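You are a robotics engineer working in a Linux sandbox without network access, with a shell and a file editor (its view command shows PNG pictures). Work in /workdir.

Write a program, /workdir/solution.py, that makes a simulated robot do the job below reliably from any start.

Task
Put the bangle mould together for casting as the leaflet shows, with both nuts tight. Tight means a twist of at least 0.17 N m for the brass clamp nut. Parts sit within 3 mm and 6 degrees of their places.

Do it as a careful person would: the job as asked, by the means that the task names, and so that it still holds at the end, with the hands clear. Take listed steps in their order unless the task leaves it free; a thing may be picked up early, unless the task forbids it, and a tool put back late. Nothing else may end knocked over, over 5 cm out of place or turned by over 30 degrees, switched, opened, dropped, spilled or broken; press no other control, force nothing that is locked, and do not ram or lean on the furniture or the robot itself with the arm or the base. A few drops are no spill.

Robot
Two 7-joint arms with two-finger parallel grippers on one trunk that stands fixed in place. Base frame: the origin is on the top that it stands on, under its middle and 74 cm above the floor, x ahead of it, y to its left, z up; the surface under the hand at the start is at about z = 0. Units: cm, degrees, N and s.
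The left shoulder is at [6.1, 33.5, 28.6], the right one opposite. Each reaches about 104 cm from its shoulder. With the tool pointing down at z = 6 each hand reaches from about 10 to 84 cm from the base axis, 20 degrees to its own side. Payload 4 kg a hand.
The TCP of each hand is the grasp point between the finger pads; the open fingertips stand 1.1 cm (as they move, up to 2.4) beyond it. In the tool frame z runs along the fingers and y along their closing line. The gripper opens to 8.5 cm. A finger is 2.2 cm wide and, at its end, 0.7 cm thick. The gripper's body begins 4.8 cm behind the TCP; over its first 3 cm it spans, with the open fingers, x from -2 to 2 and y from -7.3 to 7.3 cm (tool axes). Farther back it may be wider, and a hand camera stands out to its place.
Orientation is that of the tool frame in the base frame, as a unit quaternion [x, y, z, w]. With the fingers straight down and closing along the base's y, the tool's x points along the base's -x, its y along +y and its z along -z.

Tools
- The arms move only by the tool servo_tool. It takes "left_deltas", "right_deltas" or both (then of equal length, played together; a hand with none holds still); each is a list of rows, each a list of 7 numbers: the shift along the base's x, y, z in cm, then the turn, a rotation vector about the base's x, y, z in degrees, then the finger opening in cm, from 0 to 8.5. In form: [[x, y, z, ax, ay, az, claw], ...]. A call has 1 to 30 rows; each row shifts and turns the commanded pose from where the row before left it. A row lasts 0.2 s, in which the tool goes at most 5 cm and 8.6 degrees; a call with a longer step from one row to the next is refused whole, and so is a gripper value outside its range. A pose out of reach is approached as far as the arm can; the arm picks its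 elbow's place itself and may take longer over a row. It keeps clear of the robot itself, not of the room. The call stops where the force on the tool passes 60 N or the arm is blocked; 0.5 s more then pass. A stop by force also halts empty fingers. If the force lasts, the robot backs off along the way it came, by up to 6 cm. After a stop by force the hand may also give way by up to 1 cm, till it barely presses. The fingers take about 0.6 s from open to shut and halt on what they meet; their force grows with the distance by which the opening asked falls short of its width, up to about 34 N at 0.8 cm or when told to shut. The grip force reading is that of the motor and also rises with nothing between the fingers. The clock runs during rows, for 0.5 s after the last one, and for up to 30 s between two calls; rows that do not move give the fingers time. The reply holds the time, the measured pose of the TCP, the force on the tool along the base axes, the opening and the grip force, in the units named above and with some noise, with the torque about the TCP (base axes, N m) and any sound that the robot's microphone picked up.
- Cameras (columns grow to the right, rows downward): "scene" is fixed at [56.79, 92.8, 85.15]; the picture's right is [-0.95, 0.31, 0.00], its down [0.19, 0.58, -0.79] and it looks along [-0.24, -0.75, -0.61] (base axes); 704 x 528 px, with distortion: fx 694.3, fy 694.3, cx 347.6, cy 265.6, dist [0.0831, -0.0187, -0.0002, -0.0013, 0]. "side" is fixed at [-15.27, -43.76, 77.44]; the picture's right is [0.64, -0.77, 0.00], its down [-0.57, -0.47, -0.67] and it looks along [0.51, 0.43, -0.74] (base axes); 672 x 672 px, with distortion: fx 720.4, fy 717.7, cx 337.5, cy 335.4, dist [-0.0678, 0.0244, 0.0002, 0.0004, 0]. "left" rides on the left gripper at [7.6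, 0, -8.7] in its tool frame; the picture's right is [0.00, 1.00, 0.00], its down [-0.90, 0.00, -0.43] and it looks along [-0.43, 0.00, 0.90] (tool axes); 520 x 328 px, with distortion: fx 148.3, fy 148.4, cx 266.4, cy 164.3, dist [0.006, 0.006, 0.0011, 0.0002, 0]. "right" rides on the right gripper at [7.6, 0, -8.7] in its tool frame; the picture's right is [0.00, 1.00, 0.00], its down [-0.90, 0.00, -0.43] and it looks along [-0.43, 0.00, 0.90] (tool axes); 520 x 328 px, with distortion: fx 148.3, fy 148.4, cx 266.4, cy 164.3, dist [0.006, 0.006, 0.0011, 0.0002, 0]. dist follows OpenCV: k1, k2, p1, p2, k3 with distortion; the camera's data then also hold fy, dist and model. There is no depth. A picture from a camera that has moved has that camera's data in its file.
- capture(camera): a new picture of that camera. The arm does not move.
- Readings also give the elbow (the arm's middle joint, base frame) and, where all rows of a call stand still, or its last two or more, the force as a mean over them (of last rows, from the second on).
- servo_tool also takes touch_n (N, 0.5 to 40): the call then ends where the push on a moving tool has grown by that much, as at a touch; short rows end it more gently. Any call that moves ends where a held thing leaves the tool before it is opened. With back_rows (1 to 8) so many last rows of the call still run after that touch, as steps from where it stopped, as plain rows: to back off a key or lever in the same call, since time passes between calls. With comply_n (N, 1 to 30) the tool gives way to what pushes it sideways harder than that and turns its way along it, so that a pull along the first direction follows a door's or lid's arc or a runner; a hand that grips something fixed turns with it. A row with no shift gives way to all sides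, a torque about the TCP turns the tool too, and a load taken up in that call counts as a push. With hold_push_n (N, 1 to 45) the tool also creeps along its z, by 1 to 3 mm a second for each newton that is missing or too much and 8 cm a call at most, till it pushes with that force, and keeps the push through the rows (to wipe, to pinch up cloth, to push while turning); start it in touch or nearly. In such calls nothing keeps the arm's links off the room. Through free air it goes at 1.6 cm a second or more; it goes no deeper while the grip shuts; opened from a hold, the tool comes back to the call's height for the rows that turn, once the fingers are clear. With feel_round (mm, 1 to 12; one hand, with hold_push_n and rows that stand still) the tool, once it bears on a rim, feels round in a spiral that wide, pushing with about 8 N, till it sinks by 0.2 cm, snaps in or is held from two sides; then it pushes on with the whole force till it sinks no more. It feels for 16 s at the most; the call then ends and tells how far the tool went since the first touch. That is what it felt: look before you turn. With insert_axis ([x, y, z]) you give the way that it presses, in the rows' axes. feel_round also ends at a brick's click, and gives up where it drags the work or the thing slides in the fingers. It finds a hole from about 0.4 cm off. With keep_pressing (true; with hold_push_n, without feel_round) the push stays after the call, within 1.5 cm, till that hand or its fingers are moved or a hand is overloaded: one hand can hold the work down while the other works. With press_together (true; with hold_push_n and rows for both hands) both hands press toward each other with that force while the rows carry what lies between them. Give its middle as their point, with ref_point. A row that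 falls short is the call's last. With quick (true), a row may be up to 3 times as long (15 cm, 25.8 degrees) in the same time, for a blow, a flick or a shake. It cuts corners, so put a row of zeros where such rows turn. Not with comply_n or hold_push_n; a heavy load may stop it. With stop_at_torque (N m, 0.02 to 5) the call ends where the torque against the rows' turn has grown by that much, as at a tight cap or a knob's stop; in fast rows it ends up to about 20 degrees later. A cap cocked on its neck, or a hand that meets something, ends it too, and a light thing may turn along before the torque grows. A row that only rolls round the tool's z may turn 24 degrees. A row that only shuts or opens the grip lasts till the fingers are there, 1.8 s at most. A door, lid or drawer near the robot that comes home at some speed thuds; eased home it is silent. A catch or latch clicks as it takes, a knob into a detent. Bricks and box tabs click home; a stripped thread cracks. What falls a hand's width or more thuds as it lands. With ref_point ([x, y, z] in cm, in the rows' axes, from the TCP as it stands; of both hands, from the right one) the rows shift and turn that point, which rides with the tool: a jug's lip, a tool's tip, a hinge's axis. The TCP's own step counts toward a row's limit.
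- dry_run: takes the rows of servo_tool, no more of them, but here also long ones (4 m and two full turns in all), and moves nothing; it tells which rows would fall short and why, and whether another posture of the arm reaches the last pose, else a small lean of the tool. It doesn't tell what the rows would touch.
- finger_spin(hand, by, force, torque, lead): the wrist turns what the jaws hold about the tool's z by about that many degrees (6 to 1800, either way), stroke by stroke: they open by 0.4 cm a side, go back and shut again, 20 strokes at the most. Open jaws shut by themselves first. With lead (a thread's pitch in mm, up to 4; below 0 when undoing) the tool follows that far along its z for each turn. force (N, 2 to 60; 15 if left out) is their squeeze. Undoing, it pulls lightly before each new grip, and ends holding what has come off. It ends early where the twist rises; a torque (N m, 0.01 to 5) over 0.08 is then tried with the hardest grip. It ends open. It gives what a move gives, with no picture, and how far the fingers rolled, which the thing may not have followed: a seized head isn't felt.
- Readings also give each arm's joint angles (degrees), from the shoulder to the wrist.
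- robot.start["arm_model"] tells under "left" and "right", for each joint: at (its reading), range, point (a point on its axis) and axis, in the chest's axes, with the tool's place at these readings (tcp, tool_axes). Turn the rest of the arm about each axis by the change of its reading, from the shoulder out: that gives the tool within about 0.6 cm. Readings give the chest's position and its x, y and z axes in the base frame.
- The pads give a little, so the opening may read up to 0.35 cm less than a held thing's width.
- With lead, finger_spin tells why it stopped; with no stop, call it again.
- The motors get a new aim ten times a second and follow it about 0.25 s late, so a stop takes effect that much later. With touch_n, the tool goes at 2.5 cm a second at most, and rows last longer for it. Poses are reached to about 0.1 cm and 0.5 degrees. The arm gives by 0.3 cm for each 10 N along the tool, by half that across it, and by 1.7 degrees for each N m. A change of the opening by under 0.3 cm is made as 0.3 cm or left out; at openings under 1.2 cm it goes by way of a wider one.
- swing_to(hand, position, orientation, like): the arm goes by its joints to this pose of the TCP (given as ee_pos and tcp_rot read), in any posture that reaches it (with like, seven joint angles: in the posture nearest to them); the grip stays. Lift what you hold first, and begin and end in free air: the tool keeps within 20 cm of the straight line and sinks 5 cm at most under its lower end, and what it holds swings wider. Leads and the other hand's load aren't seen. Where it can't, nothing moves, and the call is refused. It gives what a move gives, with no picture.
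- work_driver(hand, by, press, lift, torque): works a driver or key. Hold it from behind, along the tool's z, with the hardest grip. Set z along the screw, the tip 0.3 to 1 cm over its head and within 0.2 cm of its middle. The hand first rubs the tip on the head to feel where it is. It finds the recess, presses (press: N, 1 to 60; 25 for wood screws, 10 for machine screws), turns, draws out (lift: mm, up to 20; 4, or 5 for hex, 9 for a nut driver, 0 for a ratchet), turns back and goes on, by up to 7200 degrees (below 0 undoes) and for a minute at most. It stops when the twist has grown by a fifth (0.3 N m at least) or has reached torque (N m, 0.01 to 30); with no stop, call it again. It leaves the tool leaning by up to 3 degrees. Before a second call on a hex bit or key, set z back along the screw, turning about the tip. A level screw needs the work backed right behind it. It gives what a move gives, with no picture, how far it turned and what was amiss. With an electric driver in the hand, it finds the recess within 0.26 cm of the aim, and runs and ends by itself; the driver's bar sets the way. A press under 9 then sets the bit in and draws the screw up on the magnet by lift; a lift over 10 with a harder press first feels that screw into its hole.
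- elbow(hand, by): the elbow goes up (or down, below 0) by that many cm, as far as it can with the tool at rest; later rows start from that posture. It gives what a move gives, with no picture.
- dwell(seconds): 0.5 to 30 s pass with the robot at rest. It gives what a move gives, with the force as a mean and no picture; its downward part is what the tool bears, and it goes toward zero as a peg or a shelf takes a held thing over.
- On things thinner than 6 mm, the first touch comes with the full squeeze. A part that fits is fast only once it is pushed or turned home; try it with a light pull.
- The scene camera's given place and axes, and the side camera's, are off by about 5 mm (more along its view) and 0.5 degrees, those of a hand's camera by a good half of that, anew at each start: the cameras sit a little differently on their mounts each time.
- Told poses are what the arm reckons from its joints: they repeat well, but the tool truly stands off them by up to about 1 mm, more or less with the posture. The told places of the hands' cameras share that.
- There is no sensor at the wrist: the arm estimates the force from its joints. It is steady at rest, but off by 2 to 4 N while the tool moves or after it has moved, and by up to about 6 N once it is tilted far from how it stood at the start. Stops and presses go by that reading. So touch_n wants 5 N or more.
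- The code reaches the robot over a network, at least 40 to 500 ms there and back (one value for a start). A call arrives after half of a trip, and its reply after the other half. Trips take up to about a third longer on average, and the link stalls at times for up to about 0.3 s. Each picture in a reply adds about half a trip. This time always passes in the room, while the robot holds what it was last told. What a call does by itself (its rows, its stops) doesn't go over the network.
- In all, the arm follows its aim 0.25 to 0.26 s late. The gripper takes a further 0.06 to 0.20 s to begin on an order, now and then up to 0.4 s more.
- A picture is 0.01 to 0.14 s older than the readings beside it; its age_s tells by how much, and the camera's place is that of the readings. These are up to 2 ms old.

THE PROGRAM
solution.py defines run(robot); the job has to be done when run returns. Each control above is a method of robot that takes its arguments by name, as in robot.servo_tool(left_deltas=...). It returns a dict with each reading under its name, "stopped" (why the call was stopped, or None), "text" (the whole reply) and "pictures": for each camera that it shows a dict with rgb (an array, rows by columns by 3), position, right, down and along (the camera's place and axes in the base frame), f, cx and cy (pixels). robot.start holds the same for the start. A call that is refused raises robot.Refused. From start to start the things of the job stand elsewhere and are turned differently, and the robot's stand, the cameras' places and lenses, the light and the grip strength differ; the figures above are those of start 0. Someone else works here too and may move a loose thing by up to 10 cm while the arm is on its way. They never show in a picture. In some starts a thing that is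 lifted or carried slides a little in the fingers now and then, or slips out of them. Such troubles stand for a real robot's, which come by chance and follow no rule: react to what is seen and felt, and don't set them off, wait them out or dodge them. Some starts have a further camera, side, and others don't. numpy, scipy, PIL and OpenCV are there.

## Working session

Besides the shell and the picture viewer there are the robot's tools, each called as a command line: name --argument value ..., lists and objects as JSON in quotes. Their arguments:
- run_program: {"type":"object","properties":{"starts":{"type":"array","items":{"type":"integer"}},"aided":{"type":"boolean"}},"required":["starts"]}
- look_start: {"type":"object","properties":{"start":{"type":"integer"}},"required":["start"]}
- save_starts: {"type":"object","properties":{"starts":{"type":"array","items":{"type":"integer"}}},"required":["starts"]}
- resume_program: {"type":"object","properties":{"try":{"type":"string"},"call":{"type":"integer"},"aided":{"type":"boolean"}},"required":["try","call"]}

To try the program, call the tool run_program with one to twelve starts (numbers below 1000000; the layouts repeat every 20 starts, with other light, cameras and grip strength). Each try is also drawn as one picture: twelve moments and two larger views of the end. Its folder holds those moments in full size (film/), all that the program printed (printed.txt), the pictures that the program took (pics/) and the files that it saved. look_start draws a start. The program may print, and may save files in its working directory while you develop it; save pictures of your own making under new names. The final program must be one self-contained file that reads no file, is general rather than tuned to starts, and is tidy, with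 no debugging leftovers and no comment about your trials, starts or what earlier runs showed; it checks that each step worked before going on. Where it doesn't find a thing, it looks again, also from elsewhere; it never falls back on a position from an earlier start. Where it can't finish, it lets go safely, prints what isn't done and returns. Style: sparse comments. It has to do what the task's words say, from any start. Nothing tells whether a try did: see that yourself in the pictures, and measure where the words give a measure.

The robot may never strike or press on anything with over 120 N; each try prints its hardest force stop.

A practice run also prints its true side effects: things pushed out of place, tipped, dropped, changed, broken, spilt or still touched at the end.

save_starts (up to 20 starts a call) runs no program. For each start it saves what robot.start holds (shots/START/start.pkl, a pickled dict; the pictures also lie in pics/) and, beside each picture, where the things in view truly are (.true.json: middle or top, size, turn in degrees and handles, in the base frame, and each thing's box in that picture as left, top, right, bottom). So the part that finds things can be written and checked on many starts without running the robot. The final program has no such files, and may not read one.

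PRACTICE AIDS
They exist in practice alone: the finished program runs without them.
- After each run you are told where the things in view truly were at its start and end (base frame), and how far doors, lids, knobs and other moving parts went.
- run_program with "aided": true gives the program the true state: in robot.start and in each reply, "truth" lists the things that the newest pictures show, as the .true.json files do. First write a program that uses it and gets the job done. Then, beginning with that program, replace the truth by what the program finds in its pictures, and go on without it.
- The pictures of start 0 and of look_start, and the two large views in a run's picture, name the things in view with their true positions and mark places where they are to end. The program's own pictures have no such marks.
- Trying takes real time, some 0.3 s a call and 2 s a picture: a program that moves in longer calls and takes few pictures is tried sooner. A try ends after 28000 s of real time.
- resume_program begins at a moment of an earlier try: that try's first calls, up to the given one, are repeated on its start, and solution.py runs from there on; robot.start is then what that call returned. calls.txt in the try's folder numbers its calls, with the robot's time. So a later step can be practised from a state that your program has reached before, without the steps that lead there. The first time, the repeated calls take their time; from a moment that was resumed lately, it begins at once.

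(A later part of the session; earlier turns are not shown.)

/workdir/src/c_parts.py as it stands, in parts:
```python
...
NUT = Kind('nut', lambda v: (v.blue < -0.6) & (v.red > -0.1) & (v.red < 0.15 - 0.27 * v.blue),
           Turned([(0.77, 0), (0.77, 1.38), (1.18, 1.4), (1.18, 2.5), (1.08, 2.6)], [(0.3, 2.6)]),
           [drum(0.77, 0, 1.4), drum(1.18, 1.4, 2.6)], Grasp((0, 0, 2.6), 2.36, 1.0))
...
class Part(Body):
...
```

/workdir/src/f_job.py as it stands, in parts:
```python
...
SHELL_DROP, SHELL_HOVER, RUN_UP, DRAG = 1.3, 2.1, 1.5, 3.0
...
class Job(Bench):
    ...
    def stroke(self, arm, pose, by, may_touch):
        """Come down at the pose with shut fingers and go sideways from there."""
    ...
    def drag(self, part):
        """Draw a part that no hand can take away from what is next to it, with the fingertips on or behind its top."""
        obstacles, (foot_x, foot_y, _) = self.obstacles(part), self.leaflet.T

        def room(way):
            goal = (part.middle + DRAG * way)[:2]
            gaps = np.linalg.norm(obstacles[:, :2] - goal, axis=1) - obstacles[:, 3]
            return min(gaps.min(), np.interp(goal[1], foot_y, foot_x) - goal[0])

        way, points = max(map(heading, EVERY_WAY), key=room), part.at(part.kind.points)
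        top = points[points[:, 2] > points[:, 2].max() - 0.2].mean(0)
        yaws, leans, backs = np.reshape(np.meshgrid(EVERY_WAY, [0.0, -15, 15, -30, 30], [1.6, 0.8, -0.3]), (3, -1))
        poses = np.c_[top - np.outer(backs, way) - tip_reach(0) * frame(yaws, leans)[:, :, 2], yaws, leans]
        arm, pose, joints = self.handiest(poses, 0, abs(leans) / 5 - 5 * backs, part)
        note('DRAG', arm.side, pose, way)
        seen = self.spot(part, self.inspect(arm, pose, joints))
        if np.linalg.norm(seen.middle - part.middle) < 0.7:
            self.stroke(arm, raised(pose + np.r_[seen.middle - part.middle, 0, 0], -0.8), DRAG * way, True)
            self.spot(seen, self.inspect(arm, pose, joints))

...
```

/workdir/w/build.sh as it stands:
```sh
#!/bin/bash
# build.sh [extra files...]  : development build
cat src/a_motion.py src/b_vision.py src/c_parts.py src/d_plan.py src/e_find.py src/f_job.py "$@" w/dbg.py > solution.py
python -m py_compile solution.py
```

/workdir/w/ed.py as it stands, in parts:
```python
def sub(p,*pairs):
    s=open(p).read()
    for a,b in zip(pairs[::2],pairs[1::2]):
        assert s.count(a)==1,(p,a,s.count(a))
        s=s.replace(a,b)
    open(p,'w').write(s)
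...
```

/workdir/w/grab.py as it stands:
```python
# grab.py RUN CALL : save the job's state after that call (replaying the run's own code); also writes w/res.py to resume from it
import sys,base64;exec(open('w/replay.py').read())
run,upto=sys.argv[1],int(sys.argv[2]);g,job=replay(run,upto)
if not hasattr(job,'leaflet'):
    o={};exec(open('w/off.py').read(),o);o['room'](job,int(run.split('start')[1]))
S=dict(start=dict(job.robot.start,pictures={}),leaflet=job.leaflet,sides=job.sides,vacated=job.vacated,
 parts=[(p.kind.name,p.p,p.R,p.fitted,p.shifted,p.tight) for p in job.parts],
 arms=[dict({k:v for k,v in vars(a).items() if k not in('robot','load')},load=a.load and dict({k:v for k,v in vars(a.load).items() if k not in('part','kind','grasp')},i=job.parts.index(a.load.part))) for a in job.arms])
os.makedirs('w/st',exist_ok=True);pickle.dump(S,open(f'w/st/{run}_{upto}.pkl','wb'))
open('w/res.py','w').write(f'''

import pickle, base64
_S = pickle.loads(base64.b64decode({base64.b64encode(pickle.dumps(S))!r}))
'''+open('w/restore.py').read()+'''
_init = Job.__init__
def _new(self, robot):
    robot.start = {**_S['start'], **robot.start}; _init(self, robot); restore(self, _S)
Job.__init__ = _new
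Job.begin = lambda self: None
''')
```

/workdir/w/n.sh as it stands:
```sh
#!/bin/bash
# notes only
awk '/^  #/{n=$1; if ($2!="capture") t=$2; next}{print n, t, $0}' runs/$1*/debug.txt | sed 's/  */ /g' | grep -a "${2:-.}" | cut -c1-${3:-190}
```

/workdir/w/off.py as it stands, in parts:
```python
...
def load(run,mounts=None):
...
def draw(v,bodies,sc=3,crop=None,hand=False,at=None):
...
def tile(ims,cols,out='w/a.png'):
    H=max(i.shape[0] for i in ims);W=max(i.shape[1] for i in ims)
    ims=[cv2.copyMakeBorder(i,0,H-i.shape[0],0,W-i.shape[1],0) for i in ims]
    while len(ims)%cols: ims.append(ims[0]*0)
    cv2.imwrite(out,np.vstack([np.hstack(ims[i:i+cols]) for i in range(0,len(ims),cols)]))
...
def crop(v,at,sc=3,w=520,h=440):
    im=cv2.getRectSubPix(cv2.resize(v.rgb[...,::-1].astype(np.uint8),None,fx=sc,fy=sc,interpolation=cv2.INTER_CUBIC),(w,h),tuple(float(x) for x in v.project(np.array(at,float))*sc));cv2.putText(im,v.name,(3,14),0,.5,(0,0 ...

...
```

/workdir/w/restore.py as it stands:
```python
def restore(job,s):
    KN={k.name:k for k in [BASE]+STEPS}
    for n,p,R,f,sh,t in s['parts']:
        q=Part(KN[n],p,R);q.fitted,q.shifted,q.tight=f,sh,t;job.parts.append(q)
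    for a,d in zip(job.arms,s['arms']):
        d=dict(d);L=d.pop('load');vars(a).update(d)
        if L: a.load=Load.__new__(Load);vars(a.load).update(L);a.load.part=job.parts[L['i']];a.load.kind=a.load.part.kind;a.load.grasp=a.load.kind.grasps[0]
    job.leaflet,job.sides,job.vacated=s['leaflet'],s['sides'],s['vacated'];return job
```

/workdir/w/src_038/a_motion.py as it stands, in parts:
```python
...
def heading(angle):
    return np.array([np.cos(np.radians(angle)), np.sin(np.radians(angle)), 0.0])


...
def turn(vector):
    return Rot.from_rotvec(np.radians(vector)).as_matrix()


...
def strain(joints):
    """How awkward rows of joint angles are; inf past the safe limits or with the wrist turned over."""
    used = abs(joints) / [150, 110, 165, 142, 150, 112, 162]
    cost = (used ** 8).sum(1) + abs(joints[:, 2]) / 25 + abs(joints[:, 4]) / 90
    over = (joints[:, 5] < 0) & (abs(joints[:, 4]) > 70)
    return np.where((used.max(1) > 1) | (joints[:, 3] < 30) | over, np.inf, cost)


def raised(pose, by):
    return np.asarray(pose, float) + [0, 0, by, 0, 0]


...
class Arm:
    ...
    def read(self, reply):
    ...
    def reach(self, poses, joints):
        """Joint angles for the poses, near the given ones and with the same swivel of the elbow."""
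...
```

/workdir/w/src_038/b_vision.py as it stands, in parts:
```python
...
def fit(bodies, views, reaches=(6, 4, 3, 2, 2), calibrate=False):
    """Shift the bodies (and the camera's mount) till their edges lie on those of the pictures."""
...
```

run_program --starts '[4]'

```text
start 4: the program ran to its end; ended at 236 s after 81 calls; force stops 0; side effects: none; picture: runs/040_start4/film.png
truly, at the start (base frame, cm): mould base plate middle [31.7, 2.5, 2.5], turned -13.0 degrees; mould core middle [24.0, 18.4, 3.2], turned -37.0 degrees; pink half shell middle [34.6, 30.9, 1.5], turned -87.0 degrees; pink half shell middle [35.1, 20.5, 1.5], turned 93.0 degrees; blue mould plate middle [35.6, -17.8, 1.6], turned -85.0 degrees; orange pouring cone middle [24.9, -22.5, 1.6], turned 17.0 degrees; green vent tube middle [21.5, -34.0, 2.0], turned -166.0 degrees; brass clamp nut middle [34.6, -33.2, 1.3], turned -25.0 degrees; brass clamp nut middle [29.6, -32.3, 1.3], turned -16.0 degrees; leaflet middle [56.3, 6.5, 13.3], turned -90.0 degrees; black felt tray middle [31.6, -18.1, 0.9], turned -85.0 degrees; grey felt tray middle [30.8, 25.6, 0.6], turned -87.0 degrees
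truly, at the end (base frame, cm): mould base plate middle [31.7, 2.5, 2.5], turned -13.0 degrees; mould core middle [24.0, 18.4, 3.2], turned -37.0 degrees; pink half shell middle [34.6, 30.9, 1.5], turned -87.0 degrees; pink half shell middle [35.1, 20.5, 1.5], turned 93.0 degrees; blue mould plate middle [35.6, -17.9, 1.6], turned -85.0 degrees; orange pouring cone middle [25.6, -22.8, 1.6], turned 9.0 degrees; green vent tube middle [21.5, -34.0, 2.0], turned -166.0 degrees; brass clamp nut middle [34.6, -33.2, 1.3], turned -25.0 degrees; brass clamp nut middle [29.6, -32.3, 1.3], turned -16.0 degrees; grey felt tray middle [30.8, 25.6, 0.6], turned -87.0 degrees; black felt tray middle [31.6, -18.2, 0.9], turned -85.0 degrees; leaflet middle [56.3, 6.5, 13.3], turned -90.0 degrees
The mould is put together and both nuts are tight.
```

```bash
cd /workdir; for s in 4; do sed -n '/^DRAG/,$p' runs/040_start$s/debug.txt | grep -v "route\|capture\|swing_to" | awk '/DRAG|locate|TROUBLE|spigot/ || /touch_n/' | cut -c1-100; done; python w/grab.py 038_start86 276 | tail -1; w/build.sh w/res.py; grep -n "^27[3-8]" runs/038_start86/calls.txt | cut -c1-100
```

```text
DRAG right [ 24.01 -23.61   5.86 210.    15.  ] [1. 0. 0.]
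   locate pouring cone [ 24.84 -22.7    1.66] t76 y-84.0 r0.98 m0.85 c0.91; [ 24.84 -22.7    1.66] t
  #42 146.2 servo_tool r {'touch_n': 7} [23.99, -23.67, 5.98] F [-0.6, -0.2, 1.5] T [0.12, 0.02, 0.1
   locate pouring cone [ 26.55 -22.49   1.68] t76 y-76.6 r0.87 m0.82 c0.91; [ 26.55 -22.49   1.68] t
DRAG right [ 26.96 -21.92   5.89 210.    15.  ] [ 0.26 -0.97  0.  ]
   locate pouring cone [ 26.54 -22.48   1.66] t76 y-76.6 r0.99 m0.85 c0.91; [ 26.54 -22.48   1.66] t
  #59 180.8 servo_tool r {'touch_n': 7} [26.94, -21.87, 5.17] F [0.0, 0.7, 3.0] T [0.06, 0.01, 0.1] 
   locate pouring cone [ 26.91 -23.07   1.67] t76 y-79.1 r0.89 m0.83 c0.92; [ 26.61 -22.55   1.58] t
DRAG right [ 28.67 -23.95   5.97 195.     0.  ] [-0.97 -0.26  0.  ]
   locate pouring cone [ 26.93 -23.07   1.68] t76 y-79.2 r0.97 m0.84 c0.90; [ 26.92 -23.07   1.67] t
  #76 219.0 servo_tool r {'touch_n': 7} [28.83, -23.93, 5.76] F [0.0, -0.4, 1.1] T [0.12, 0.05, 0.02
TROUBLE the right arm: stopped in row 3 (right hand): the arm was blocked (upper arm on something ou
stopped 276 Trouble('no hand can take the nut where it is')
273:273 509.0 s swing_to
274:274 509.2 s capture
275:275 512.2 s swing_to
276:276 512.4 s capture
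277:277 547.1 s swing_to
```

```bash
cd /workdir; grep -B2 TROUBLE runs/040_start4/debug.txt | cut -c1-420 | tail -3; cat > w/e5.py <<'EOF'
exec(open('w/ed.py').read())
sub('src/f_job.py','''            self.stroke(arm, raised(pose + np.r_[seen.middle - part.middle, 0, 0], -0.8), DRAG * way, True)
''','''            pose = raised(pose + np.r_[seen.middle - part.middle, 0, 0], -0.8)
            able = np.isfinite(strain(arm.reach(pose + np.outer(np.linspace(0, DRAG, 6), np.r_[way, 0, 0]), joints)))
            self.stroke(arm, pose, DRAG * able.mean() * way, True)
''')
EOF
python w/e5.py; w/build.sh w/res.py
```

```text
   route 1.2 z16
  #79 227.7 servo_tool r  [26.64, -23.76, 15.54] F [0.9, 1.6, -2.2] T [-0.16, 0.17, 0.23] w 8.51 0.2 J [-37, 52, -106, 135, 52, 73, -81] the right upper arm leant on something, up to 83 N hardest press of base, trunk or arm so far: 80 N stops so far: 1 stopped in row 3 (right hand): the arm was blocked (upper arm on something outside); the commanded pose is now the measured one
TROUBLE the right arm: stopped in row 3 (right hand): the arm was blocked (upper arm on something outside); the commanded pose is now the measured one
```

resume_program --try "038_start86" --call 276

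```text
start 86: the program ran to its end; ended at 1433 s after 401 calls; force stops 0; side effects: none; picture: runs/041_start86/film.png
truly, at the start (base frame, cm): mould base plate middle [32.6, 5.5, 2.5], turned 5.0 degrees; mould core middle [28.0, 28.5, 3.2], turned -89.0 degrees; pink half shell middle [38.1, 33.8, 1.5], turned -89.0 degrees; pink half shell middle [38.3, 23.5, 1.5], turned 91.0 degrees; blue mould plate middle [38.3, -12.6, 1.6], turned -107.0 degrees; orange pouring cone middle [29.0, -8.8, 3.1], turned -88.0 degrees; green vent tube middle [29.6, -29.5, 2.0], turned -103.0 degrees; brass clamp nut middle [41.4, -24.4, 1.8], turned 24.0 degrees; brass clamp nut middle [34.0, -23.2, 1.8], turned 148.0 degrees; leaflet middle [61.8, 10.4, 13.3], turned -88.0 degrees; black felt tray middle [36.7, -15.0, 0.9], turned -88.0 degrees; grey felt tray middle [34.2, 28.6, 0.6], turned -89.0 degrees
truly, at the end (base frame, cm): 
solution.py:989: RuntimeWarning: invalid value encountered in arccos
  note('   locate', kind.name, *[f'{g.at(kind.middle)} t{np.degrees(np.arccos(min(1, g.R[2, 2]))):.0f} y{g.yaw if g.upright else bearing(g.R[:, 2]):.1f} r{g.rating:.2f} m{g.match:.2f} c{g.cover:.2f};' for g in sorted(found, key=lambda g: -g.rating)[:count + 1]])
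Stopped, as the fingers missed the nut. Not done: fit a nut, tighten a nut, tighten a nut, fit a vent tube, fit a pouring cone, look the mould over.
```

```bash
cd /workdir; tail -22 runs/040_start4/debug.txt | grep "#7[2-9]" | cut -c1-150; w/s.sh 041_start86 | cut -c1-300; grep -v "route\|capture\|swing" runs/041_start86/debug.txt | head -60 | cut -c1-170
```

```text
  #72 207.3 servo_tool r  [28.65, -23.95, 10.95] F [-0.2, 1.5, -0.3] T [-0.16, 0.01, 0.2] w 8.47 0.0 J [1, 15, -24, 138, 12, 29, -20]
  #73 capture {'camera': 'right'}
  #74 213.2 servo_tool r  [28.64, -23.96, 10.94] F [-0.2, 1.2, -0.1] T [-0.13, 0.0, 0.21] w 0.0 17.4 J [1, 15, -24, 138, 12, 29, -20]
  #75 214.2 servo_tool r  [28.64, -23.96, 10.94] F [-0.1, 1.3, -0.2] T [-0.14, 0.02, 0.21] w 0.0 17.9 J [1, 15, -24, 138, 12, 29, -20]
  #76 219.0 servo_tool r {'touch_n': 7} [28.83, -23.93, 5.76] F [0.0, -0.4, 1.1] T [0.12, 0.05, 0.02] w 0.0 17.6 J [11, 24, -14, 142, 22, 16, -29] sto
  #77 224.1 servo_tool r  [26.13, -24.74, 5.94] F [0.0, -1.8, 2.3] T [0.27, 0.09, 0.02] w 0.0 17.8 J [-28, 60, -86, 145, 74, 64, -97] right hand out o
  #78 226.3 servo_tool r  [26.96, -24.49, 11.86] F [0.1, -0.7, -1.8] T [0.07, 0.16, -0.04] w 0.0 17.6 J [-35, 54, -98, 139, 59, 68, -85]
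  #79 227.7 servo_tool r  [26.64, -23.76, 15.54] F [0.9, 1.6, -2.2] T [-0.16, 0.17, 0.23] w 8.51 0.2 J [-37, 52, -106, 135, 52, 73, -81] the right upp
#18 !no hand can take the nut where it is 
#18 555.7 nut r 36,-2 y90 l40 RELAY #40 !the nut lies awkwardly 
#40 627.0 nut r 34,-23 y165 l0 G:0.01 L:-0.0 
#77 692.8 nut r 38,-11 y120 l-35 #92 CH [-0.12 0. 0.17] 0.0 0.83  G:0.01 L:0.2 0.2 0.2 0.2 0.2 0.2 0.2 #128 CH [0.19 0. 0.13] -0.0 0.61  G:-0.09 L:0.1 #146 !the nut is not where it was 
#159 834.7 nut l 29,5 y150 l0 #165 !the nut is not where it was 
#178 876.8 nut l 29,5 y150 l0 #185 !the nut is not where it was 
#198 919.1 nut l 29,5 y150 l0 #205 !the nut is not where it was #218 !the nut is not to be found 
#231 1009.2 nut l 29,5 y150 l0 #237 !the nut is not where it was 
#249 1045.7 nut l 29,5 y150 l0 #255 !the nut is not where it was 
#268 1086.1 nut l 31,5 y0 l-55 RELAY #291 !the nut lies awkwardly 
#291 1175.0 nut l 38,22 y-90 l-45 #299 !the nut is not where it was 
#312 1219.8 nut l 39,22 y300 l-50 RELAY #327 CH [-1.14 -0. 0.94] -0.0 0.35  #333 !the nut lies awkwardly 
#333 1304.0 nut l 38,22 y-90 l-40 #341 !the nut keeps moving 
#341 1319.4 nut l 38,24 y120 l0 #353 !the fingers missed the nut 
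#353 1350.9 nut l 38,24 y120 l0 #366 !the fingers missed the nut 
#366 1370.9 nut l 38,24 y120 l0 #373 !the nut is not where it was 
#385 1401.7 nut l 38,24 y120 l0 #397 !the fingers missed the nut
DRAG left [36.04 -1.21  5.04 90.    0.  ] [-0. -1.  0.]
  #4 530.5 servo_tool l  [41.84, 5.72, 10.46] F [-1.2, -0.8, 0.0] T [0.2, -0.1, 0.13] w 8.47 0.1 J [36, 33, -2, 102, 1, 45, 52]
  #6 532.6 servo_tool l  [36.04, -1.16, 10.5] F [-0.7, -0.1, 0.1] T [0.09, 0.09, 0.0] w 8.47 0.0 J [47, 34, -2, 101, 2, 45, 40]
   locate nut [35.99 -0.99  1.33] t176 y9.0 r0.61 m0.73 c0.45; [35.75 -1.    2.2 ] t168 y1.4 r0.45 m0.57 c0.38;
  #8 536.1 servo_tool l  [36.02, -1.17, 10.49] F [-0.9, -0.1, -0.1] T [0.11, 0.04, 0.03] w 0.0 33.2 J [47, 34, -2, 101, 2, 45, 40]
  #9 537.2 servo_tool l  [36.02, -1.17, 10.49] F [-0.9, -0.1, 0.0] T [0.11, 0.04, 0.02] w 0.0 34.0 J [47, 34, -2, 101, 2, 45, 40]
  #10 542.2 servo_tool l {'touch_n': 7} [36.02, -1.14, 4.97] F [-2.1, -1.5, 2.2] T [0.4, -0.3, 0.12] w 0.0 33.9 J [47, 39, -2, 104, 2, 37, 40] stopped in row 21 (left han
  #11 547.3 servo_tool l  [36.04, -4.06, 4.95] F [-0.8, -0.4, 1.2] T [0.23, -0.12, 0.06] w 0.0 34.0 J [49, 41, -2, 99, 2, 39, 38]
  #12 549.6 servo_tool l  [36.08, -3.2, 10.97] F [0.6, -2.6, -0.8] T [0.42, 0.04, -0.22] w 0.0 33.7 J [48, 35, -3, 98, 2, 47, 38]
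  #15 553.7 servo_tool l  [41.92, 5.74, 10.51] F [-1.3, 0.7, 0.3] T [-0.1, -0.27, -0.07] w 8.47 0.0 J [35, 33, -2, 102, 2, 44, 52]
  #17 555.7 servo_tool l  [36.03, -1.16, 10.53] F [0.1, 0.3, -0.7] T [0.09, -0.03, 0.05] w 8.47 0.1 J [48, 34, -1, 102, 1, 45, 41]
   locate nut [35.94 -1.02  1.25] t176 y4.2 r0.59 m0.69 c0.44; [35.81 -1.02  2.15] t176 y9.8 r0.40 m0.52 c0.38;
TROUBLE no hand can take the nut where it is
PICK nut right [35.98 -1.86  2.71 90.   40.  ] [  20.4    45.99    0.    130.88 -106.81   39.     -4.66] RELAY 
  #22 576.2 servo_tool r  [41.75, 4.99, 10.58] F [3.6, 2.1, 3.9] T [-0.29, 0.51, 0.59] w 8.53 0.1 J [28, 37, 3, 115, -81, 37, -45]
  #24 578.2 servo_tool r  [35.94, -1.86, 10.62] F [2.3, 1.2, 3.3] T [-0.41, 0.37, 0.4] w 8.53 0.1 J [22, 32, 2, 130, -88, 39, -28]
   locate nut [35.94 -1.02  1.1 ] t176 y-8.3 r0.67 m0.62 c0.75; [35.95 -1.07  1.18] t178 y-74.4 r0.60 m0.69 c0.74;
  #26 581.8 servo_tool r  [35.95, -1.84, 10.6] F [2.3, 1.2, 3.4] T [-0.42, 0.37, 0.39] w 3.6 0.1 J [22, 32, 2, 130, -88, 39, -28]
  #27 582.9 servo_tool r  [35.95, -1.84, 10.6] F [2.5, 1.1, 3.4] T [-0.41, 0.39, 0.41] w 3.6 0.1 J [22, 32, 2, 130, -88, 39, -28]
  #28 586.8 servo_tool r {'touch_n': 7} [36.01, -1.91, 3.57] F [3.7, 2.1, 3.3] T [-0.21, 0.55, 0.56] w 3.57 0.1 J [22, 44, 3, 131, -104, 41, -8]
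  #29 588.7 servo_tool r {'touch_n': 7} [35.96, -1.86, 2.47] F [2.7, 2.3, 5.3] T [-0.37, 0.37, 0.26] w 3.6 0.0 J [23, 46, 3, 131, -107, 42, -5]
  #30 590.5 servo_tool r  [35.94, -1.89, 2.54] F [2.0, 0.8, 7.4] T [-0.28, 0.37, 0.28] w 2.32 36.6 J [23, 46, 3, 131, -106, 42, -5]
   in hand [-0.33  0.    0.51] 0.0 0.50  [0.5  0.77]
  #32 592.3 servo_tool r  [35.97, -1.86, 4.9] F [1.2, 2.8, 1.5] T [-0.36, 0.19, 0.1] w 2.32 36.7 J [22, 42, 3, 131, -102, 40, -11]
   in hand [ 0.02 -0.    0.01] 0.0 0.68  [0.68 0.69 0.55 0.43 0.67 0.64]
   shift 9.5 [ 38.69 -11.24   2.56  75.   -49.09]
  #34 603.5 servo_tool r  [35.99, -1.89, 10.01] F [2.7, 1.7, 1.1] T [-0.15, 0.48, 0.31] w 2.32 36.5 J [22, 33, 2, 130, -90, 38, -26]
   shift 10.7 [ 39.03 -13.85   2.56 300.   -49.09]
  #37 620.7 servo_tool r  [39.0, -13.88, 4.99] F [2.0, 2.2, 2.0] T [-0.44, 0.07, 0.29] w 2.32 35.7 J [-4, 52, -4, 106, -44, 60, 157]
  #38 623.4 servo_tool r {'touch_n': 7} [39.09, -13.81, 2.9] F [2.8, 2.7, 4.5] T [-0.61, 0.01, 0.51] w 2.32 36.5 J [-4, 55, -4, 106, -45, 59, 159] stopped in row 10 (righ
  #39 625.1 servo_tool r  [39.08, -13.8, 2.9] F [3.0, 3.2, 3.7] T [-0.63, 0.11, 0.57] w 3.25 0.1 J [-4, 55, -4, 106, -45, 59, 159]
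  #40 627.0 servo_tool r  [39.06, -13.89, 7.39] F [3.4, 1.2, 3.0] T [-0.2, 0.36, 0.49] w 3.25 0.1 J [-4, 49, -4, 106, -43, 63, 155]
TROUBLE the nut lies awkwardly
PICK nut right [ 34.1  -23.18   4.35 165.     0.  ] [ 19.02  29.13   0.   133.74  -0.01  17.14 -34.02]  
  #41 633.3 servo_tool r  [39.0, -13.88, 10.99] F [1.9, 1.3, 2.7] T [-0.24, 0.18, 0.51] w 8.53 0.0 J [-4, 44, -3, 106, -42, 67, 152]
  #43 645.5 servo_tool r  [28.92, -15.83, 9.38] F [1.9, 0.8, 0.7] T [0.09, 0.45, 0.23] w 8.53 0.1 J [38, 20, 2, 133, -2, 28, -50]
  #45 648.2 servo_tool r  [31.73, -31.89, 9.35] F [2.6, 2.5, 0.0] T [-0.18, 0.52, 0.13] w 8.53 0.1 J [4, 17, 2, 138, -2, 26, -15]
  #47 650.2 servo_tool r  [34.02, -23.22, 9.36] F [2.0, 0.8, -0.5] T [0.08, 0.6, 0.2] w 8.53 0.1 J [19, 21, 0, 131, 0, 29, -33]
   locate nut [ 34.04 -23.2    1.92] t0 y-0.0 r0.74 m0.70 c0.71; [ 34.03 -23.23   2.84] t0 y0.0 r0.36 m0.39 c0.58;
  #49 652.7 servo_tool r  [34.03, -23.21, 9.36] F [2.0, 0.8, -0.5] T [0.08, 0.61, 0.2] w 3.57 0.0 J [19, 21, 0, 131, 0, 29, -33]
  #50 653.8 servo_tool r  [34.03, -23.21, 9.36] F [2.0, 0.8, -0.6] T [0.07, 0.61, 0.2] w 3.57 0.1 J [19, 21, 0, 131, 0, 29, -33]
  #51 656.3 servo_tool r {'touch_n': 7} [34.02, -23.22, 5.47] F [3.2, 0.2, 0.3] T [0.19, 0.55, 0.23] w 3.57 0.1 J [19, 27, 0, 133, -1, 20, -33]
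  #52 658.2 servo_tool r {'touch_n': 7} [34.04, -23.23, 4.52] F [1.2, 1.8, -0.1] T [0.03, 0.41, 0.28] w 3.57 0.1 J [19, 29, 0, 134, -1, 18, -33]
  #53 659.9 servo_tool r  [34.05, -23.23, 4.53] F [1.3, 2.2, 0.3] T [0.03, 0.39, 0.27] w 2.32 38.2 J [19, 29, 0, 134, -1, 18, -33]
   in hand [ 0.1  -0.   -0.09] -0.0 0.71  [0.71 0.78]
  #55 661.8 servo_tool r  [34.01, -23.24, 7.05] F [1.6, 1.3, 0.0] T [0.1, 0.4, 0.1] w 2.32 37.7 J [19, 24, 0, 132, -1, 23, -33]
   in hand [-0.   -0.    0.04] -0.0 0.81  [0.81 0.86]
  #57 663.9 servo_tool r  [33.99, -23.24, 11.02] F [3.3, 2.2, -0.5] T [-0.33, 0.71, 0.12] w 2.32 38.8 J [19, 18, 1, 130, -1, 32, -33]
   in hand [-0.01  0.    0.03] -0.0 0.78  [0.78 0.87]
  #60 668.7 servo_tool r  [30.64, 11.57, 13.62] F [2.2, 1.6, -1.1] T [-0.21, 0.57, 0.13] w 2.32 38.2 J [61, 37, 0, 88, 0, 56, -61]
   in hand [-0.    0.    0.03] -0.0 0.75  [0.75 0.81]
  #62 670.8 servo_tool r  [37.55, 5.78, 13.64] F [2.9, 3.5, -1.7] T [-0.35, 0.64, 0.16] w 2.32 38.4 J [50, 36, 0, 90, 0, 55, -50]
   in hand [-0.01 -0.    0.05] 0.0 0.75  [0.75 0.84]
   track plate [0.04 0.   0.  ] 0.02 m0.71 s0.78
PLACE nut [ 37.55   5.8    8.66 180.     0.23] [ 50.64  39.82   0.    92.81  -0.24  47.52 -50.48]
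  #64 673.1 servo_tool r  [37.73, 4.01, 10.02] F [1.8, 2.4, 0.7] T [-0.16, 0.38, 0.32] w 2.32 38.5 J [49, 37, 0, 95, 0, 48, -49]
  #65 676.6 servo_tool r {'touch_n': 7} [37.76, 4.09, 8.04] F [2.2, 1.3, 0.6] T [-0.13, 0.45, 0.25] w 2.32 38.1 J [49, 39, 0, 96, 0, 45, -49] stopped in row 14 (right han
   gauge 0.01
  #66 677.9 servo_tool r  [37.74, 4.06, 10.04] F [-0.3, 2.2, -1.4] T [-0.24, 0.17, 0.16] w 2.32 38.2 J [49, 37, 0, 95, 0, 48, -49]
  #67 679.2 servo_tool r  [37.56, 5.72, 9.79] F [1.6, 1.5, 0.6] T [-0.07, 0.47, 0.2] w 2.32 38.6 J [50, 39, 0, 92, 0, 49, -50]
```

```bash
cd /workdir; sed -n '/#77 /,$p' runs/041_start86/debug.txt | grep -v "route\|^  #\|track" | cut -c1-175 | sed 's/  */ /g' | head -75
cat > w/t69.py <<'EOF'
exec(open('w/off.py').read())
import shutil
open('runs/041_start86/debug.txt','a').write(''.join(l for l in open('runs/038_start86/debug.txt') if l.startswith('calib'))) if 'calib' not in open('runs/041_start86/debug.txt').read() else 0
arms,V,log=load('041_start86')
cs=[c for c in V if 78<c<166];print(cs)
ims=[]
for c in cs:
    v=V[c];at=v.tool_p+v.tool_R@[0,0,2.5] if v.opening<3 else [38.7,-12,1.5] if c<90 else [29,5,5]
    if c in range(147,158) and v.arm.side=='right': continue
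    ims.append(crop(v,at,4,400,400))
tile(ims[:24],6)
im=cv2.imread('w/a.png');cv2.imwrite('w/a.png',cv2.resize(im,None,fx=.7,fy=.7,interpolation=cv2.INTER_AREA))
EOF
python w/t69.py
```

```text
 locate nut [37.51 5.84 5.95] t0 y4.3 r0.50 m0.62 c0.31; [37.48 5.84 5.9 ] t0 y0.0 r0.32 m0.57 c0.31;
PICK nut right [ 37.68 -11.37 3.6 120.07 -35. ] [ 58.23 46.4 0. 109.22 40.85 50.63 -151.91] 
 locate nut [ 38.49 -13.03 1.16] t90 y121.2 r0.53 m0.52 c0.66; [ 38.49 -12.91 1.3 ] t77 y121.6 r0.50 m0.56 c0.63;
 in hand [-0.46 -0. 0.85] 0.0 0.72 [0.72 0.77]
 in hand [-0.12 0. 0.17] 0.0 0.83 CHANGED [0.83 0.82]
 in hand [0.03 0. 0.02] -0.0 0.64 [0.64 0.65 0.55 0.55 0.62 0.61]
 in hand [ 0. -0. 0.] -0.0 0.61 [0.61 0.63 0.43 0.42 0.63 0.61]
 in hand [ 0.01 -0. 0. ] 0.0 0.62 [0.62 0.64 0.51 0.51 0.6 0.61]
PLACE nut [ 29.99 5.03 7.5 180. 54.95] [ 37.52 65.92 0. 64.75 -30.14 96.79 -27.73]
 gauge 0.01
 lowered 0 0.22 [0. 0. 0.] 0.0
 lowered 1 0.23 [-0.06 0.05 0. ] -0.0
 lowered 2 0.24 [ 0.01 -0.11 0. ] 0.0
 lowered 3 0.23 [0.08 0.1 0. ] -0.0
 lowered 4 0.2 [-0.15 -0.03 0. ] 0.0
 lowered 5 0.21 [ 0.14 -0.09 0. ] -0.0
 lowered 6 0.25 [-0.05 0.18 0. ] 0.0
 in hand [0.19 0. 0.13] -0.0 0.61 CHANGED [0.61 0.52 0.6 0.61 0.56 0.59]
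 in hand [-0.03 -0. -0.02] -2.2 0.60 [0.56 0.6 0.33 0.33 0.62 0.54]
 in hand [-0.03 -0. -0.02] 0.0 0.70 [0.7 0.54 0.37 0.33 0.54 0.72]
PLACE nut [ 29.97 5.06 7.51 180. 54.95] [ 37.55 65.91 0. 64.74 -30.17 96.8 -27.76]
 gauge -0.09
 lowered 0 0.08 [0. 0. 0.] 0.0
 locate nut [27.85 5.02 6.04] t0 y4.3 r0.10 m0.22 c0.28; [28.6 4.68 5.95] t90 y112.8 r0.08 m0.28 c0.41;
TROUBLE the nut is not where it was
 locate nut [29.4 5.02 5.58] t0 y-0.0 r0.35 m0.52 c0.46; [29.4 5.01 5.57] t0 y-0.0 r0.34 m0.52 c0.46;
 locate vent tube [ 29.61 -29.57 1.8 ] t0 y0.0 r0.72 m0.78 c0.69; [ 29.61 -29.57 1.81] t0 y0.0 r0.72 m0.78 c0.69;
 spigot 0 0
 locate pouring cone [28.92 -8.78 3.13] t0 y0.0 r0.70 m0.66 c0.88; [28.92 -8.78 3.11] t0 y0.0 r0.69 m0.65 c0.89;
PICK nut left [ 29.4 5.02 8.17 150. 0. ] [ 49.89 27.98 0. 119.9 0. 32.11 -19.89] 
 locate nut [29.46 4.97 5.66] t0 y0.0 r0.38 m0.41 c0.59; [29.43 4.98 5.69] t0 y0.0 r0.31 m0.42 c0.59;
TROUBLE the nut is not where it was
 locate nut [29.43 4.95 5.52] t0 y0.0 r0.30 m0.53 c0.35; [29.45 4.99 7.07] tnan y142.6 r0.25 m0.49 c0.33;
 locate vent tube [ 29.64 -29.59 1.81] t0 y0.0 r0.69 m0.76 c0.65; [ 29.64 -29.59 1.82] t0 y0.0 r0.69 m0.76 c0.65;
 spigot 0 0
 locate pouring cone [28.96 -8.75 3.11] t0 y0.0 r0.66 m0.62 c0.87; [28.95 -8.83 3.05] t0 y0.0 r0.65 m0.61 c0.87;
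PICK nut left [ 29.43 4.95 8.11 150. 0. ] [ 49.93 28.12 0. 119.8 0. 32.08 -19.93] 
 locate nut [29.46 4.96 5.67] t0 y0.0 r0.39 m0.42 c0.59; [29.43 4.96 5.66] t0 y0.0 r0.32 m0.42 c0.60;
TROUBLE the nut is not where it was
 locate nut [29.48 4.96 5.56] t0 y0.0 r0.39 m0.58 c0.43; [29.46 4.95 5.51] t0 y-0.0 r0.38 m0.56 c0.45;
 locate vent tube [ 29.63 -29.44 2.57] t173 y-89.6 r0.73 m0.83 c0.72; [ 29.61 -29.37 1.99] t6 y0.0 r0.63 m0.88 c0.63;
 spigot 0 0
 locate pouring cone [28.96 -8.78 3.33] t0 y-0.0 r0.80 m0.81 c0.79; [28.96 -8.78 3.32] t0 y-0.0 r0.80 m0.80 c0.78;
PICK nut left [ 29.48 4.96 8.15 150. 0. ] [ 49.86 28.09 0. 119.72 0. 32.19 -19.86] 
 locate nut [29.48 4.98 5.67] t0 y0.0 r0.39 m0.41 c0.59; [29.46 4.97 5.67] t0 y0.0 r0.31 m0.41 c0.59;
TROUBLE the nut is not where it was
 locate nut
 locate vent tube [ 29.63 -29.43 1.92] t0 y0.0 r0.62 m0.79 c0.45; [ 29.63 -29.43 1.91] t0 y0.0 r0.62 m0.79 c0.45;
 spigot 0 0
 locate pouring cone [28.88 -8.78 3.04] t0 y-0.0 r0.62 m0.61 c0.81; [28.87 -8.72 3.07] t0 y0.0 r0.62 m0.61 c0.81;
TROUBLE the nut is not to be found
 locate nut [29.4 5. 5.6] t0 y-0.0 r0.35 m0.52 c0.45; [29.37 4.92 5.5 ] t0 y-0.0 r0.31 m0.49 c0.45;
 locate vent tube [ 29.62 -29.53 1.91] t0 y0.0 r0.68 m0.75 c0.67; [ 29.62 -29.53 1.91] t0 y0.0 r0.68 m0.75 c0.67;
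 spigot 0 0
 locate pouring cone [28.92 -8.81 3.18] t0 y0.0 r0.72 m0.67 c0.90; [28.91 -8.81 3.1 ] t0 y0.0 r0.69 m0.64 c0.89;
PICK nut left [ 29.4 5. 8.19 150. 0. ] [ 49.92 27.97 0. 119.86 0. 32.17 -19.92] 
 locate nut [29.46 4.94 5.65] t0 y0.0 r0.40 m0.43 c0.58; [29.43 4.94 5.66] t0 y0.0 r0.32 m0.43 c0.59;
TROUBLE the nut is not where it was
 locate nut [29.44 4.99 5.63] t0 y0.0 r0.29 m0.54 c0.30; [29.45 5.56 6.3 ] t90 y-92.5 r0.23 m0.50 c0.25;
 locate vent tube [ 29.62 -29.55 1.86] t0 y0.0 r0.73 m0.80 c0.67; [ 29.62 -29.55 1.85] t0 y0.0 r0.73 m0.80 c0.67;
 spigot 0 0
 locate pouring cone [28.93 -8.84 3.07] t0 y0.0 r0.65 m0.61 c0.88; [28.93 -8.85 3.05] t0 y0.0 r0.65 m0.61 c0.88;
PICK nut left [ 29.44 4.99 8.22 150. 0. ] [ 49.88 27.95 0. 119.79 0. 32.26 -19.88] 
 locate nut [29.45 4.98 5.63] t0 y0.0 r0.39 m0.42 c0.58; [29.44 4.98 5.65] t0 y0.0 r0.31 m0.42 c0.59;
TROUBLE the nut is not where it was
 locate nut [29.44 4.97 6.46] t178 y-10.0 r0.47 m0.70 c0.45; [29.42 4.97 5.61] t0 y-0.0 r0.36 m0.53 c0.45;
 locate vent tube [ 29.64 -29.34 2.71] t175 y-85.2 r0.67 m0.83 c0.60; [ 29.63 -29.44 1.93] t6 y0.0 r0.65 m0.90 c0.62;
 spigot 0 0
 locate pouring cone [28.96 -8.81 3.24] t0 y-0.0 r0.78 m0.79 c0.78; [28.96 -8.81 3.25] t0 y-0.0 r0.78 m0.79 c0.78;
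PICK nut left [ 30.82 4.97 7.69 0. -55. ] [ 29.08 60.83 0. 77.99 -23.48 92.28 161.32] RELAY 
 locate nut [29.55 4.97 7.35] t178 y-8.8 r0.63 m0.65 c0.61; [29.66 4.99 7.98] t178 y-12.1 r0.50 m0.55 c0.56;
 in hand [-0.95 0. 0.92] 0.0 0.75 [0.6 0.57 0.75 0.87]
 in hand [ 0.06 -0. -0.04] 0.0 0.85 [0.85 0.84]
 shift 5.1 [ 38.23 24.85 3.08 270. 33.04]
TROUBLE the nut lies awkwardly
[79, 81, 83, 90, 92, 96, 98, 100, 128, 130, 132, 142, 144, 146, 149, 151, 153, 155, 157, 159, 161, 163, 165]
```

View /workdir/w/a.png

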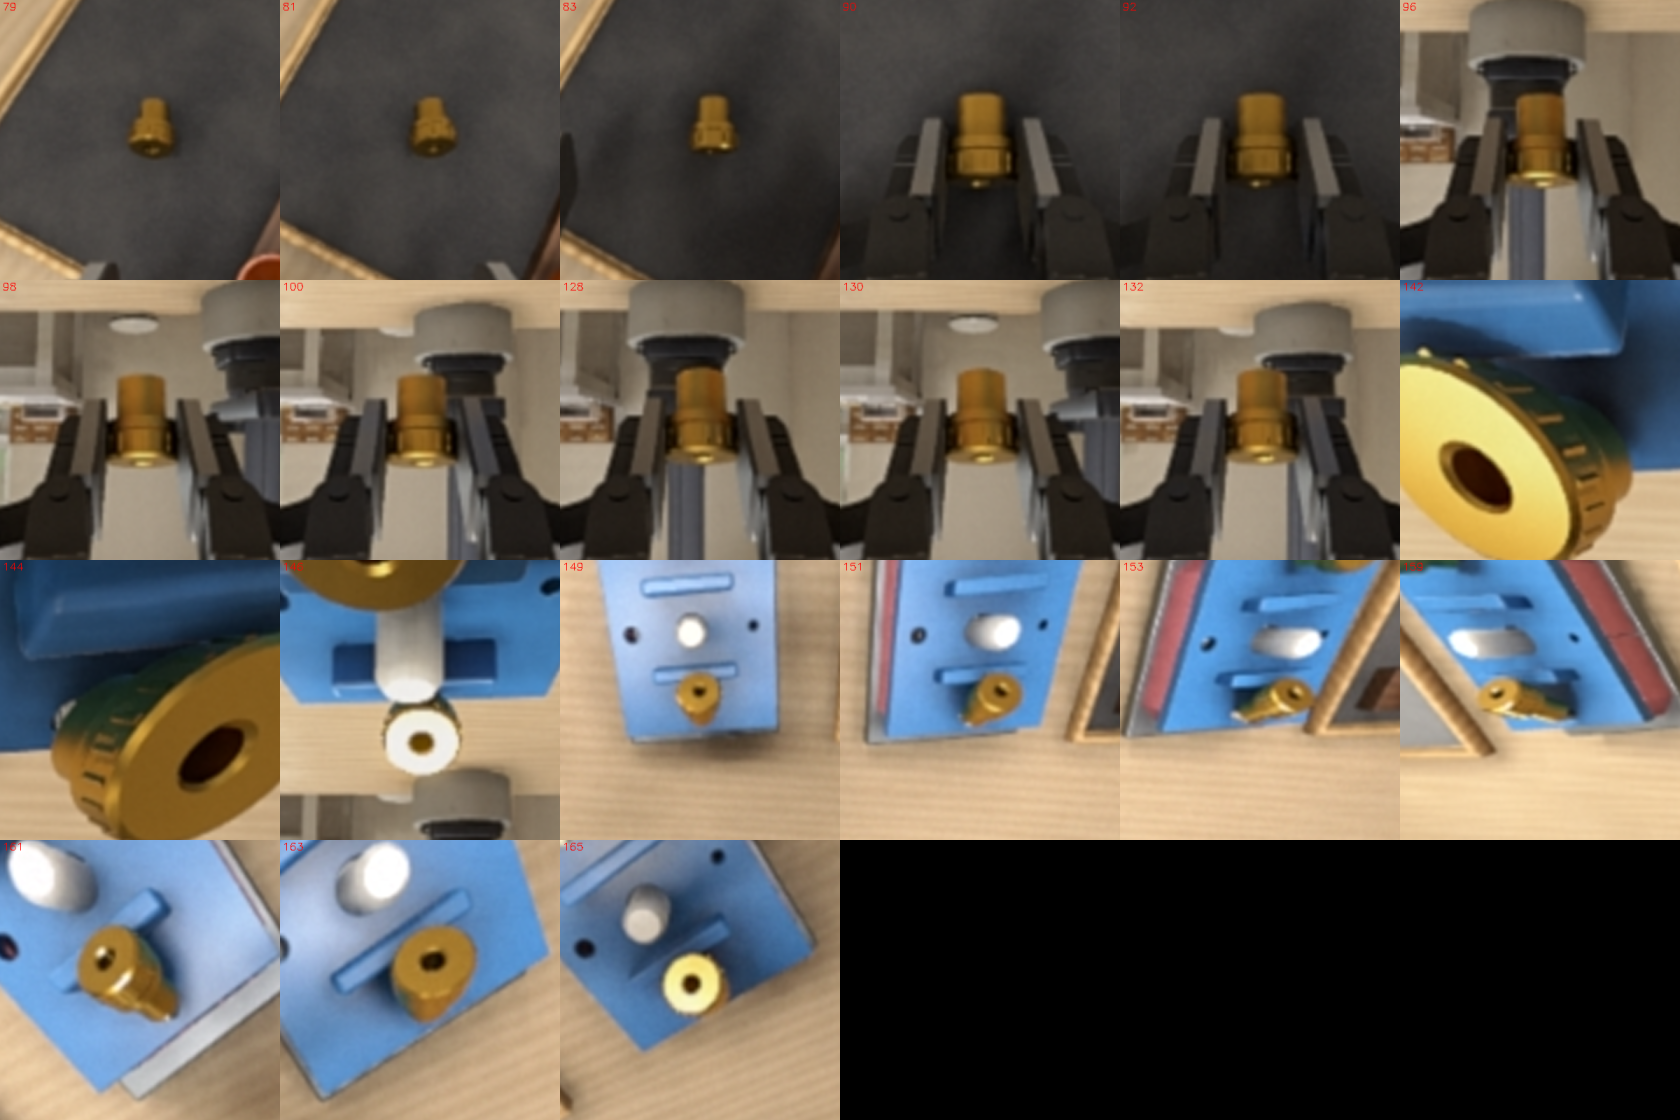

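```bash
cd /workdir; sed -n '/#291 /,$p' runs/041_start86/debug.txt | grep -v "route\|^  #\|track\|vent\|cone\|spigot" | cut -c1-175 | sed 's/  */ /g' | head -32
cat > w/t69.py <<'EOF'
exec(open('w/off.py').read())
arms,V,log=load('041_start86')
cs=[c for c in V if 291<c<400 and V[c].tool_p[2]<18];print(cs)
ims=[]
for c in cs:
    v=V[c];at=v.tool_p+v.tool_R@[0,0,2.5] if v.opening<3 else [38.2,24.5,1.5]
    ims.append(crop(v,at,4,360,360))
tile(ims[:21],7)
im=cv2.imread('w/a.png');cv2.imwrite('w/a.png',cv2.resize(im,None,fx=.7,fy=.7,interpolation=cv2.INTER_AREA))
EOF
python w/t69.py
```

```text
TROUBLE the nut lies awkwardly
PICK nut left [ 38.26 22.18 4.12 -90.09 -45. ] [ 45.27 51.68 0. 104.09 33.69 63.96 -161.22] 
 locate nut [38.32 24.15 1.71] t90 y-92.7 r0.34 m0.46 c0.22; [38.33 23.22 1.44] t175 y-153.7 r0.26 m0.51 c0.40;
TROUBLE the nut is not where it was
 locate nut [38.38 23.36 1.23] t173 y-49.4 r0.34 m0.65 c0.30; [38.22 23.47 1.22] t0 y0.0 r0.29 m0.54 c0.30;
PICK nut left [ 39.01 22.3 2.48 300. -50. ] [ 48.86 63.86 25. 84.92 1.76 78.49 -148.96] RELAY 
 locate nut [38.32 23.29 1.78] t173 y-50.0 r0.48 m0.60 c0.26; [38.36 22.87 2.41] t173 y-44.3 r0.35 m0.47 c0.25;
 in hand [-0.72 -0. 0.48] -0.0 0.37 [0.3 0.35 0.37 0.42 0.4 0.36]
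 in hand [-1.14 -0. 0.94] -0.0 0.35 CHANGED [0.19 0.27 0.35 0.51 0.37 0.33]
 shift 5.1 [ 38.23 24.79 3.04 270. 32.99]
TROUBLE the nut lies awkwardly
PICK nut left [ 38.23 22.35 3.24 -90.1 -40. ] [ 43.33 49.58 0. 107.3 33.57 57.88 -160.26] 
 locate nut [38.35 24.32 1.43] t0 y0.0 r0.43 m0.67 c0.33; [38.35 24.32 1.78] t0 y0.0 r0.41 m0.65 c0.30;
TROUBLE the nut keeps moving
PICK nut left [ 38.35 24.32 4.03 120. 0. ] [ 14.79 31.86 0. 127.15 -0. 20.99 45.21] 
 locate nut [38.34 24.33 1.36] t0 y0.0 r0.41 m0.53 c0.40; [38.34 24.33 1.37] t0 y0.0 r0.33 m0.53 c0.40;
TROUBLE the fingers missed the nut
PICK nut left [ 38.34 24.33 4.03 120. 0. ] [ 14.77 31.85 0. 127.16 -0. 20.98 45.23] 
 locate nut [38.33 24.31 1.28] t0 y0.0 r0.42 m0.54 c0.38; [38.33 24.31 1.75] t0 y0.0 r0.34 m0.56 c0.35;
TROUBLE the fingers missed the nut
PICK nut left [ 38.33 24.31 4.03 120. 0. ] [ 14.82 31.85 0. 127.17 -0. 20.97 45.18] 
 locate nut [38.32 24.35 1.24] t0 y0.0 r0.38 m0.50 c0.41; [38.31 24.37 1.22] t0 y0.0 r0.30 m0.49 c0.41;
TROUBLE the nut is not where it was
 locate nut [38.35 24.33 1.59] t0 y0.0 r0.35 m0.56 c0.37; [38.36 24.33 1.6 ] t0 y0.0 r0.34 m0.56 c0.37;
PICK nut left [ 38.35 24.33 4.19 120. 0. ] [ 14.77 31.6 0. 127.08 -0. 21.31 45.23] 
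 locate nut [38.35 24.31 1.6 ] t0 y0.0 r0.44 m0.56 c0.36; [38.35 24.31 1.35] t0 y0.0 r0.33 m0.54 c0.38;
TROUBLE the fingers missed the nut
GAVE UP Traceback (most recent call last):
 File "solution.py", line 1682, in run
 job.assemble()
 ~~~~~~~~~~~~^^
 File "solution.py", line 1659, in assemble
[295, 297, 299, 315, 317, 319, 325, 327, 337, 339, 341, 343, 345, 347, 356, 358, 360, 369, 371, 373, 387, 389, 391]
```

View /workdir/w/a.png

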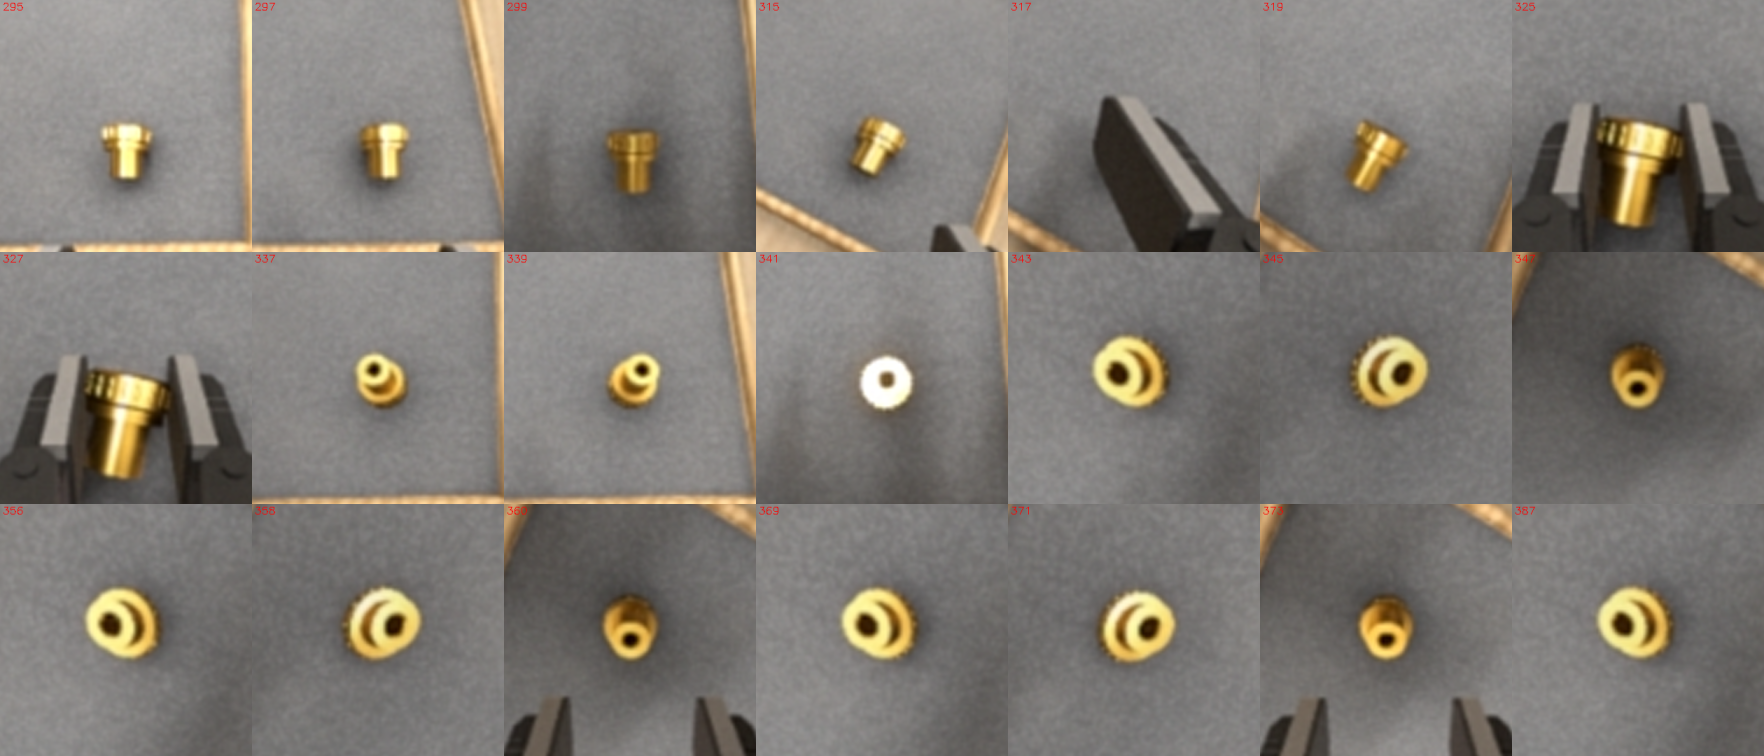

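```bash
cd /workdir; cat > w/t70.py <<'EOF'
exec(open('w/off.py').read())
arms,V,log=load('041_start86')
ims=[]
def lying(mid,t,ax): R=turn(t*heading(ax+90));return Part(NUT,np.array(mid)-R@NUT.middle,R)
for cs,g in (((79,81,83,90),lying([38.49,-13.03,1.6],90,121.2)),((295,297,299,315,319),lying([38.32,23.8,1.7],90,-92.7))):
    views=[V[c] for c in cs];g.pivot=NUT.middle;g.freedom=np.array([1,1,1,15,15,15.])
    fit([g],views[:3] if cs[0]<100 else views,(8,6,4,3,2,2));print(g.middle,g.R[:,2],g.match)
    ims+=[draw(v,[g],9,400) for v in (views[0],views[2],views[3])]
for c in (96,327):
    v=V[c];ims.append(crop(v,v.tool_p+v.tool_R@[0,0,2.2],7,400,400))
tile(ims,4)
EOF
python w/t70.py
```

```text
[ 38.485 -12.941   1.253] [-0.511  0.834  0.208] 0.546353457410856
[38.334 24.548 -0.734] [-0.301 -0.952 -0.056] 0.42118768536534634
```

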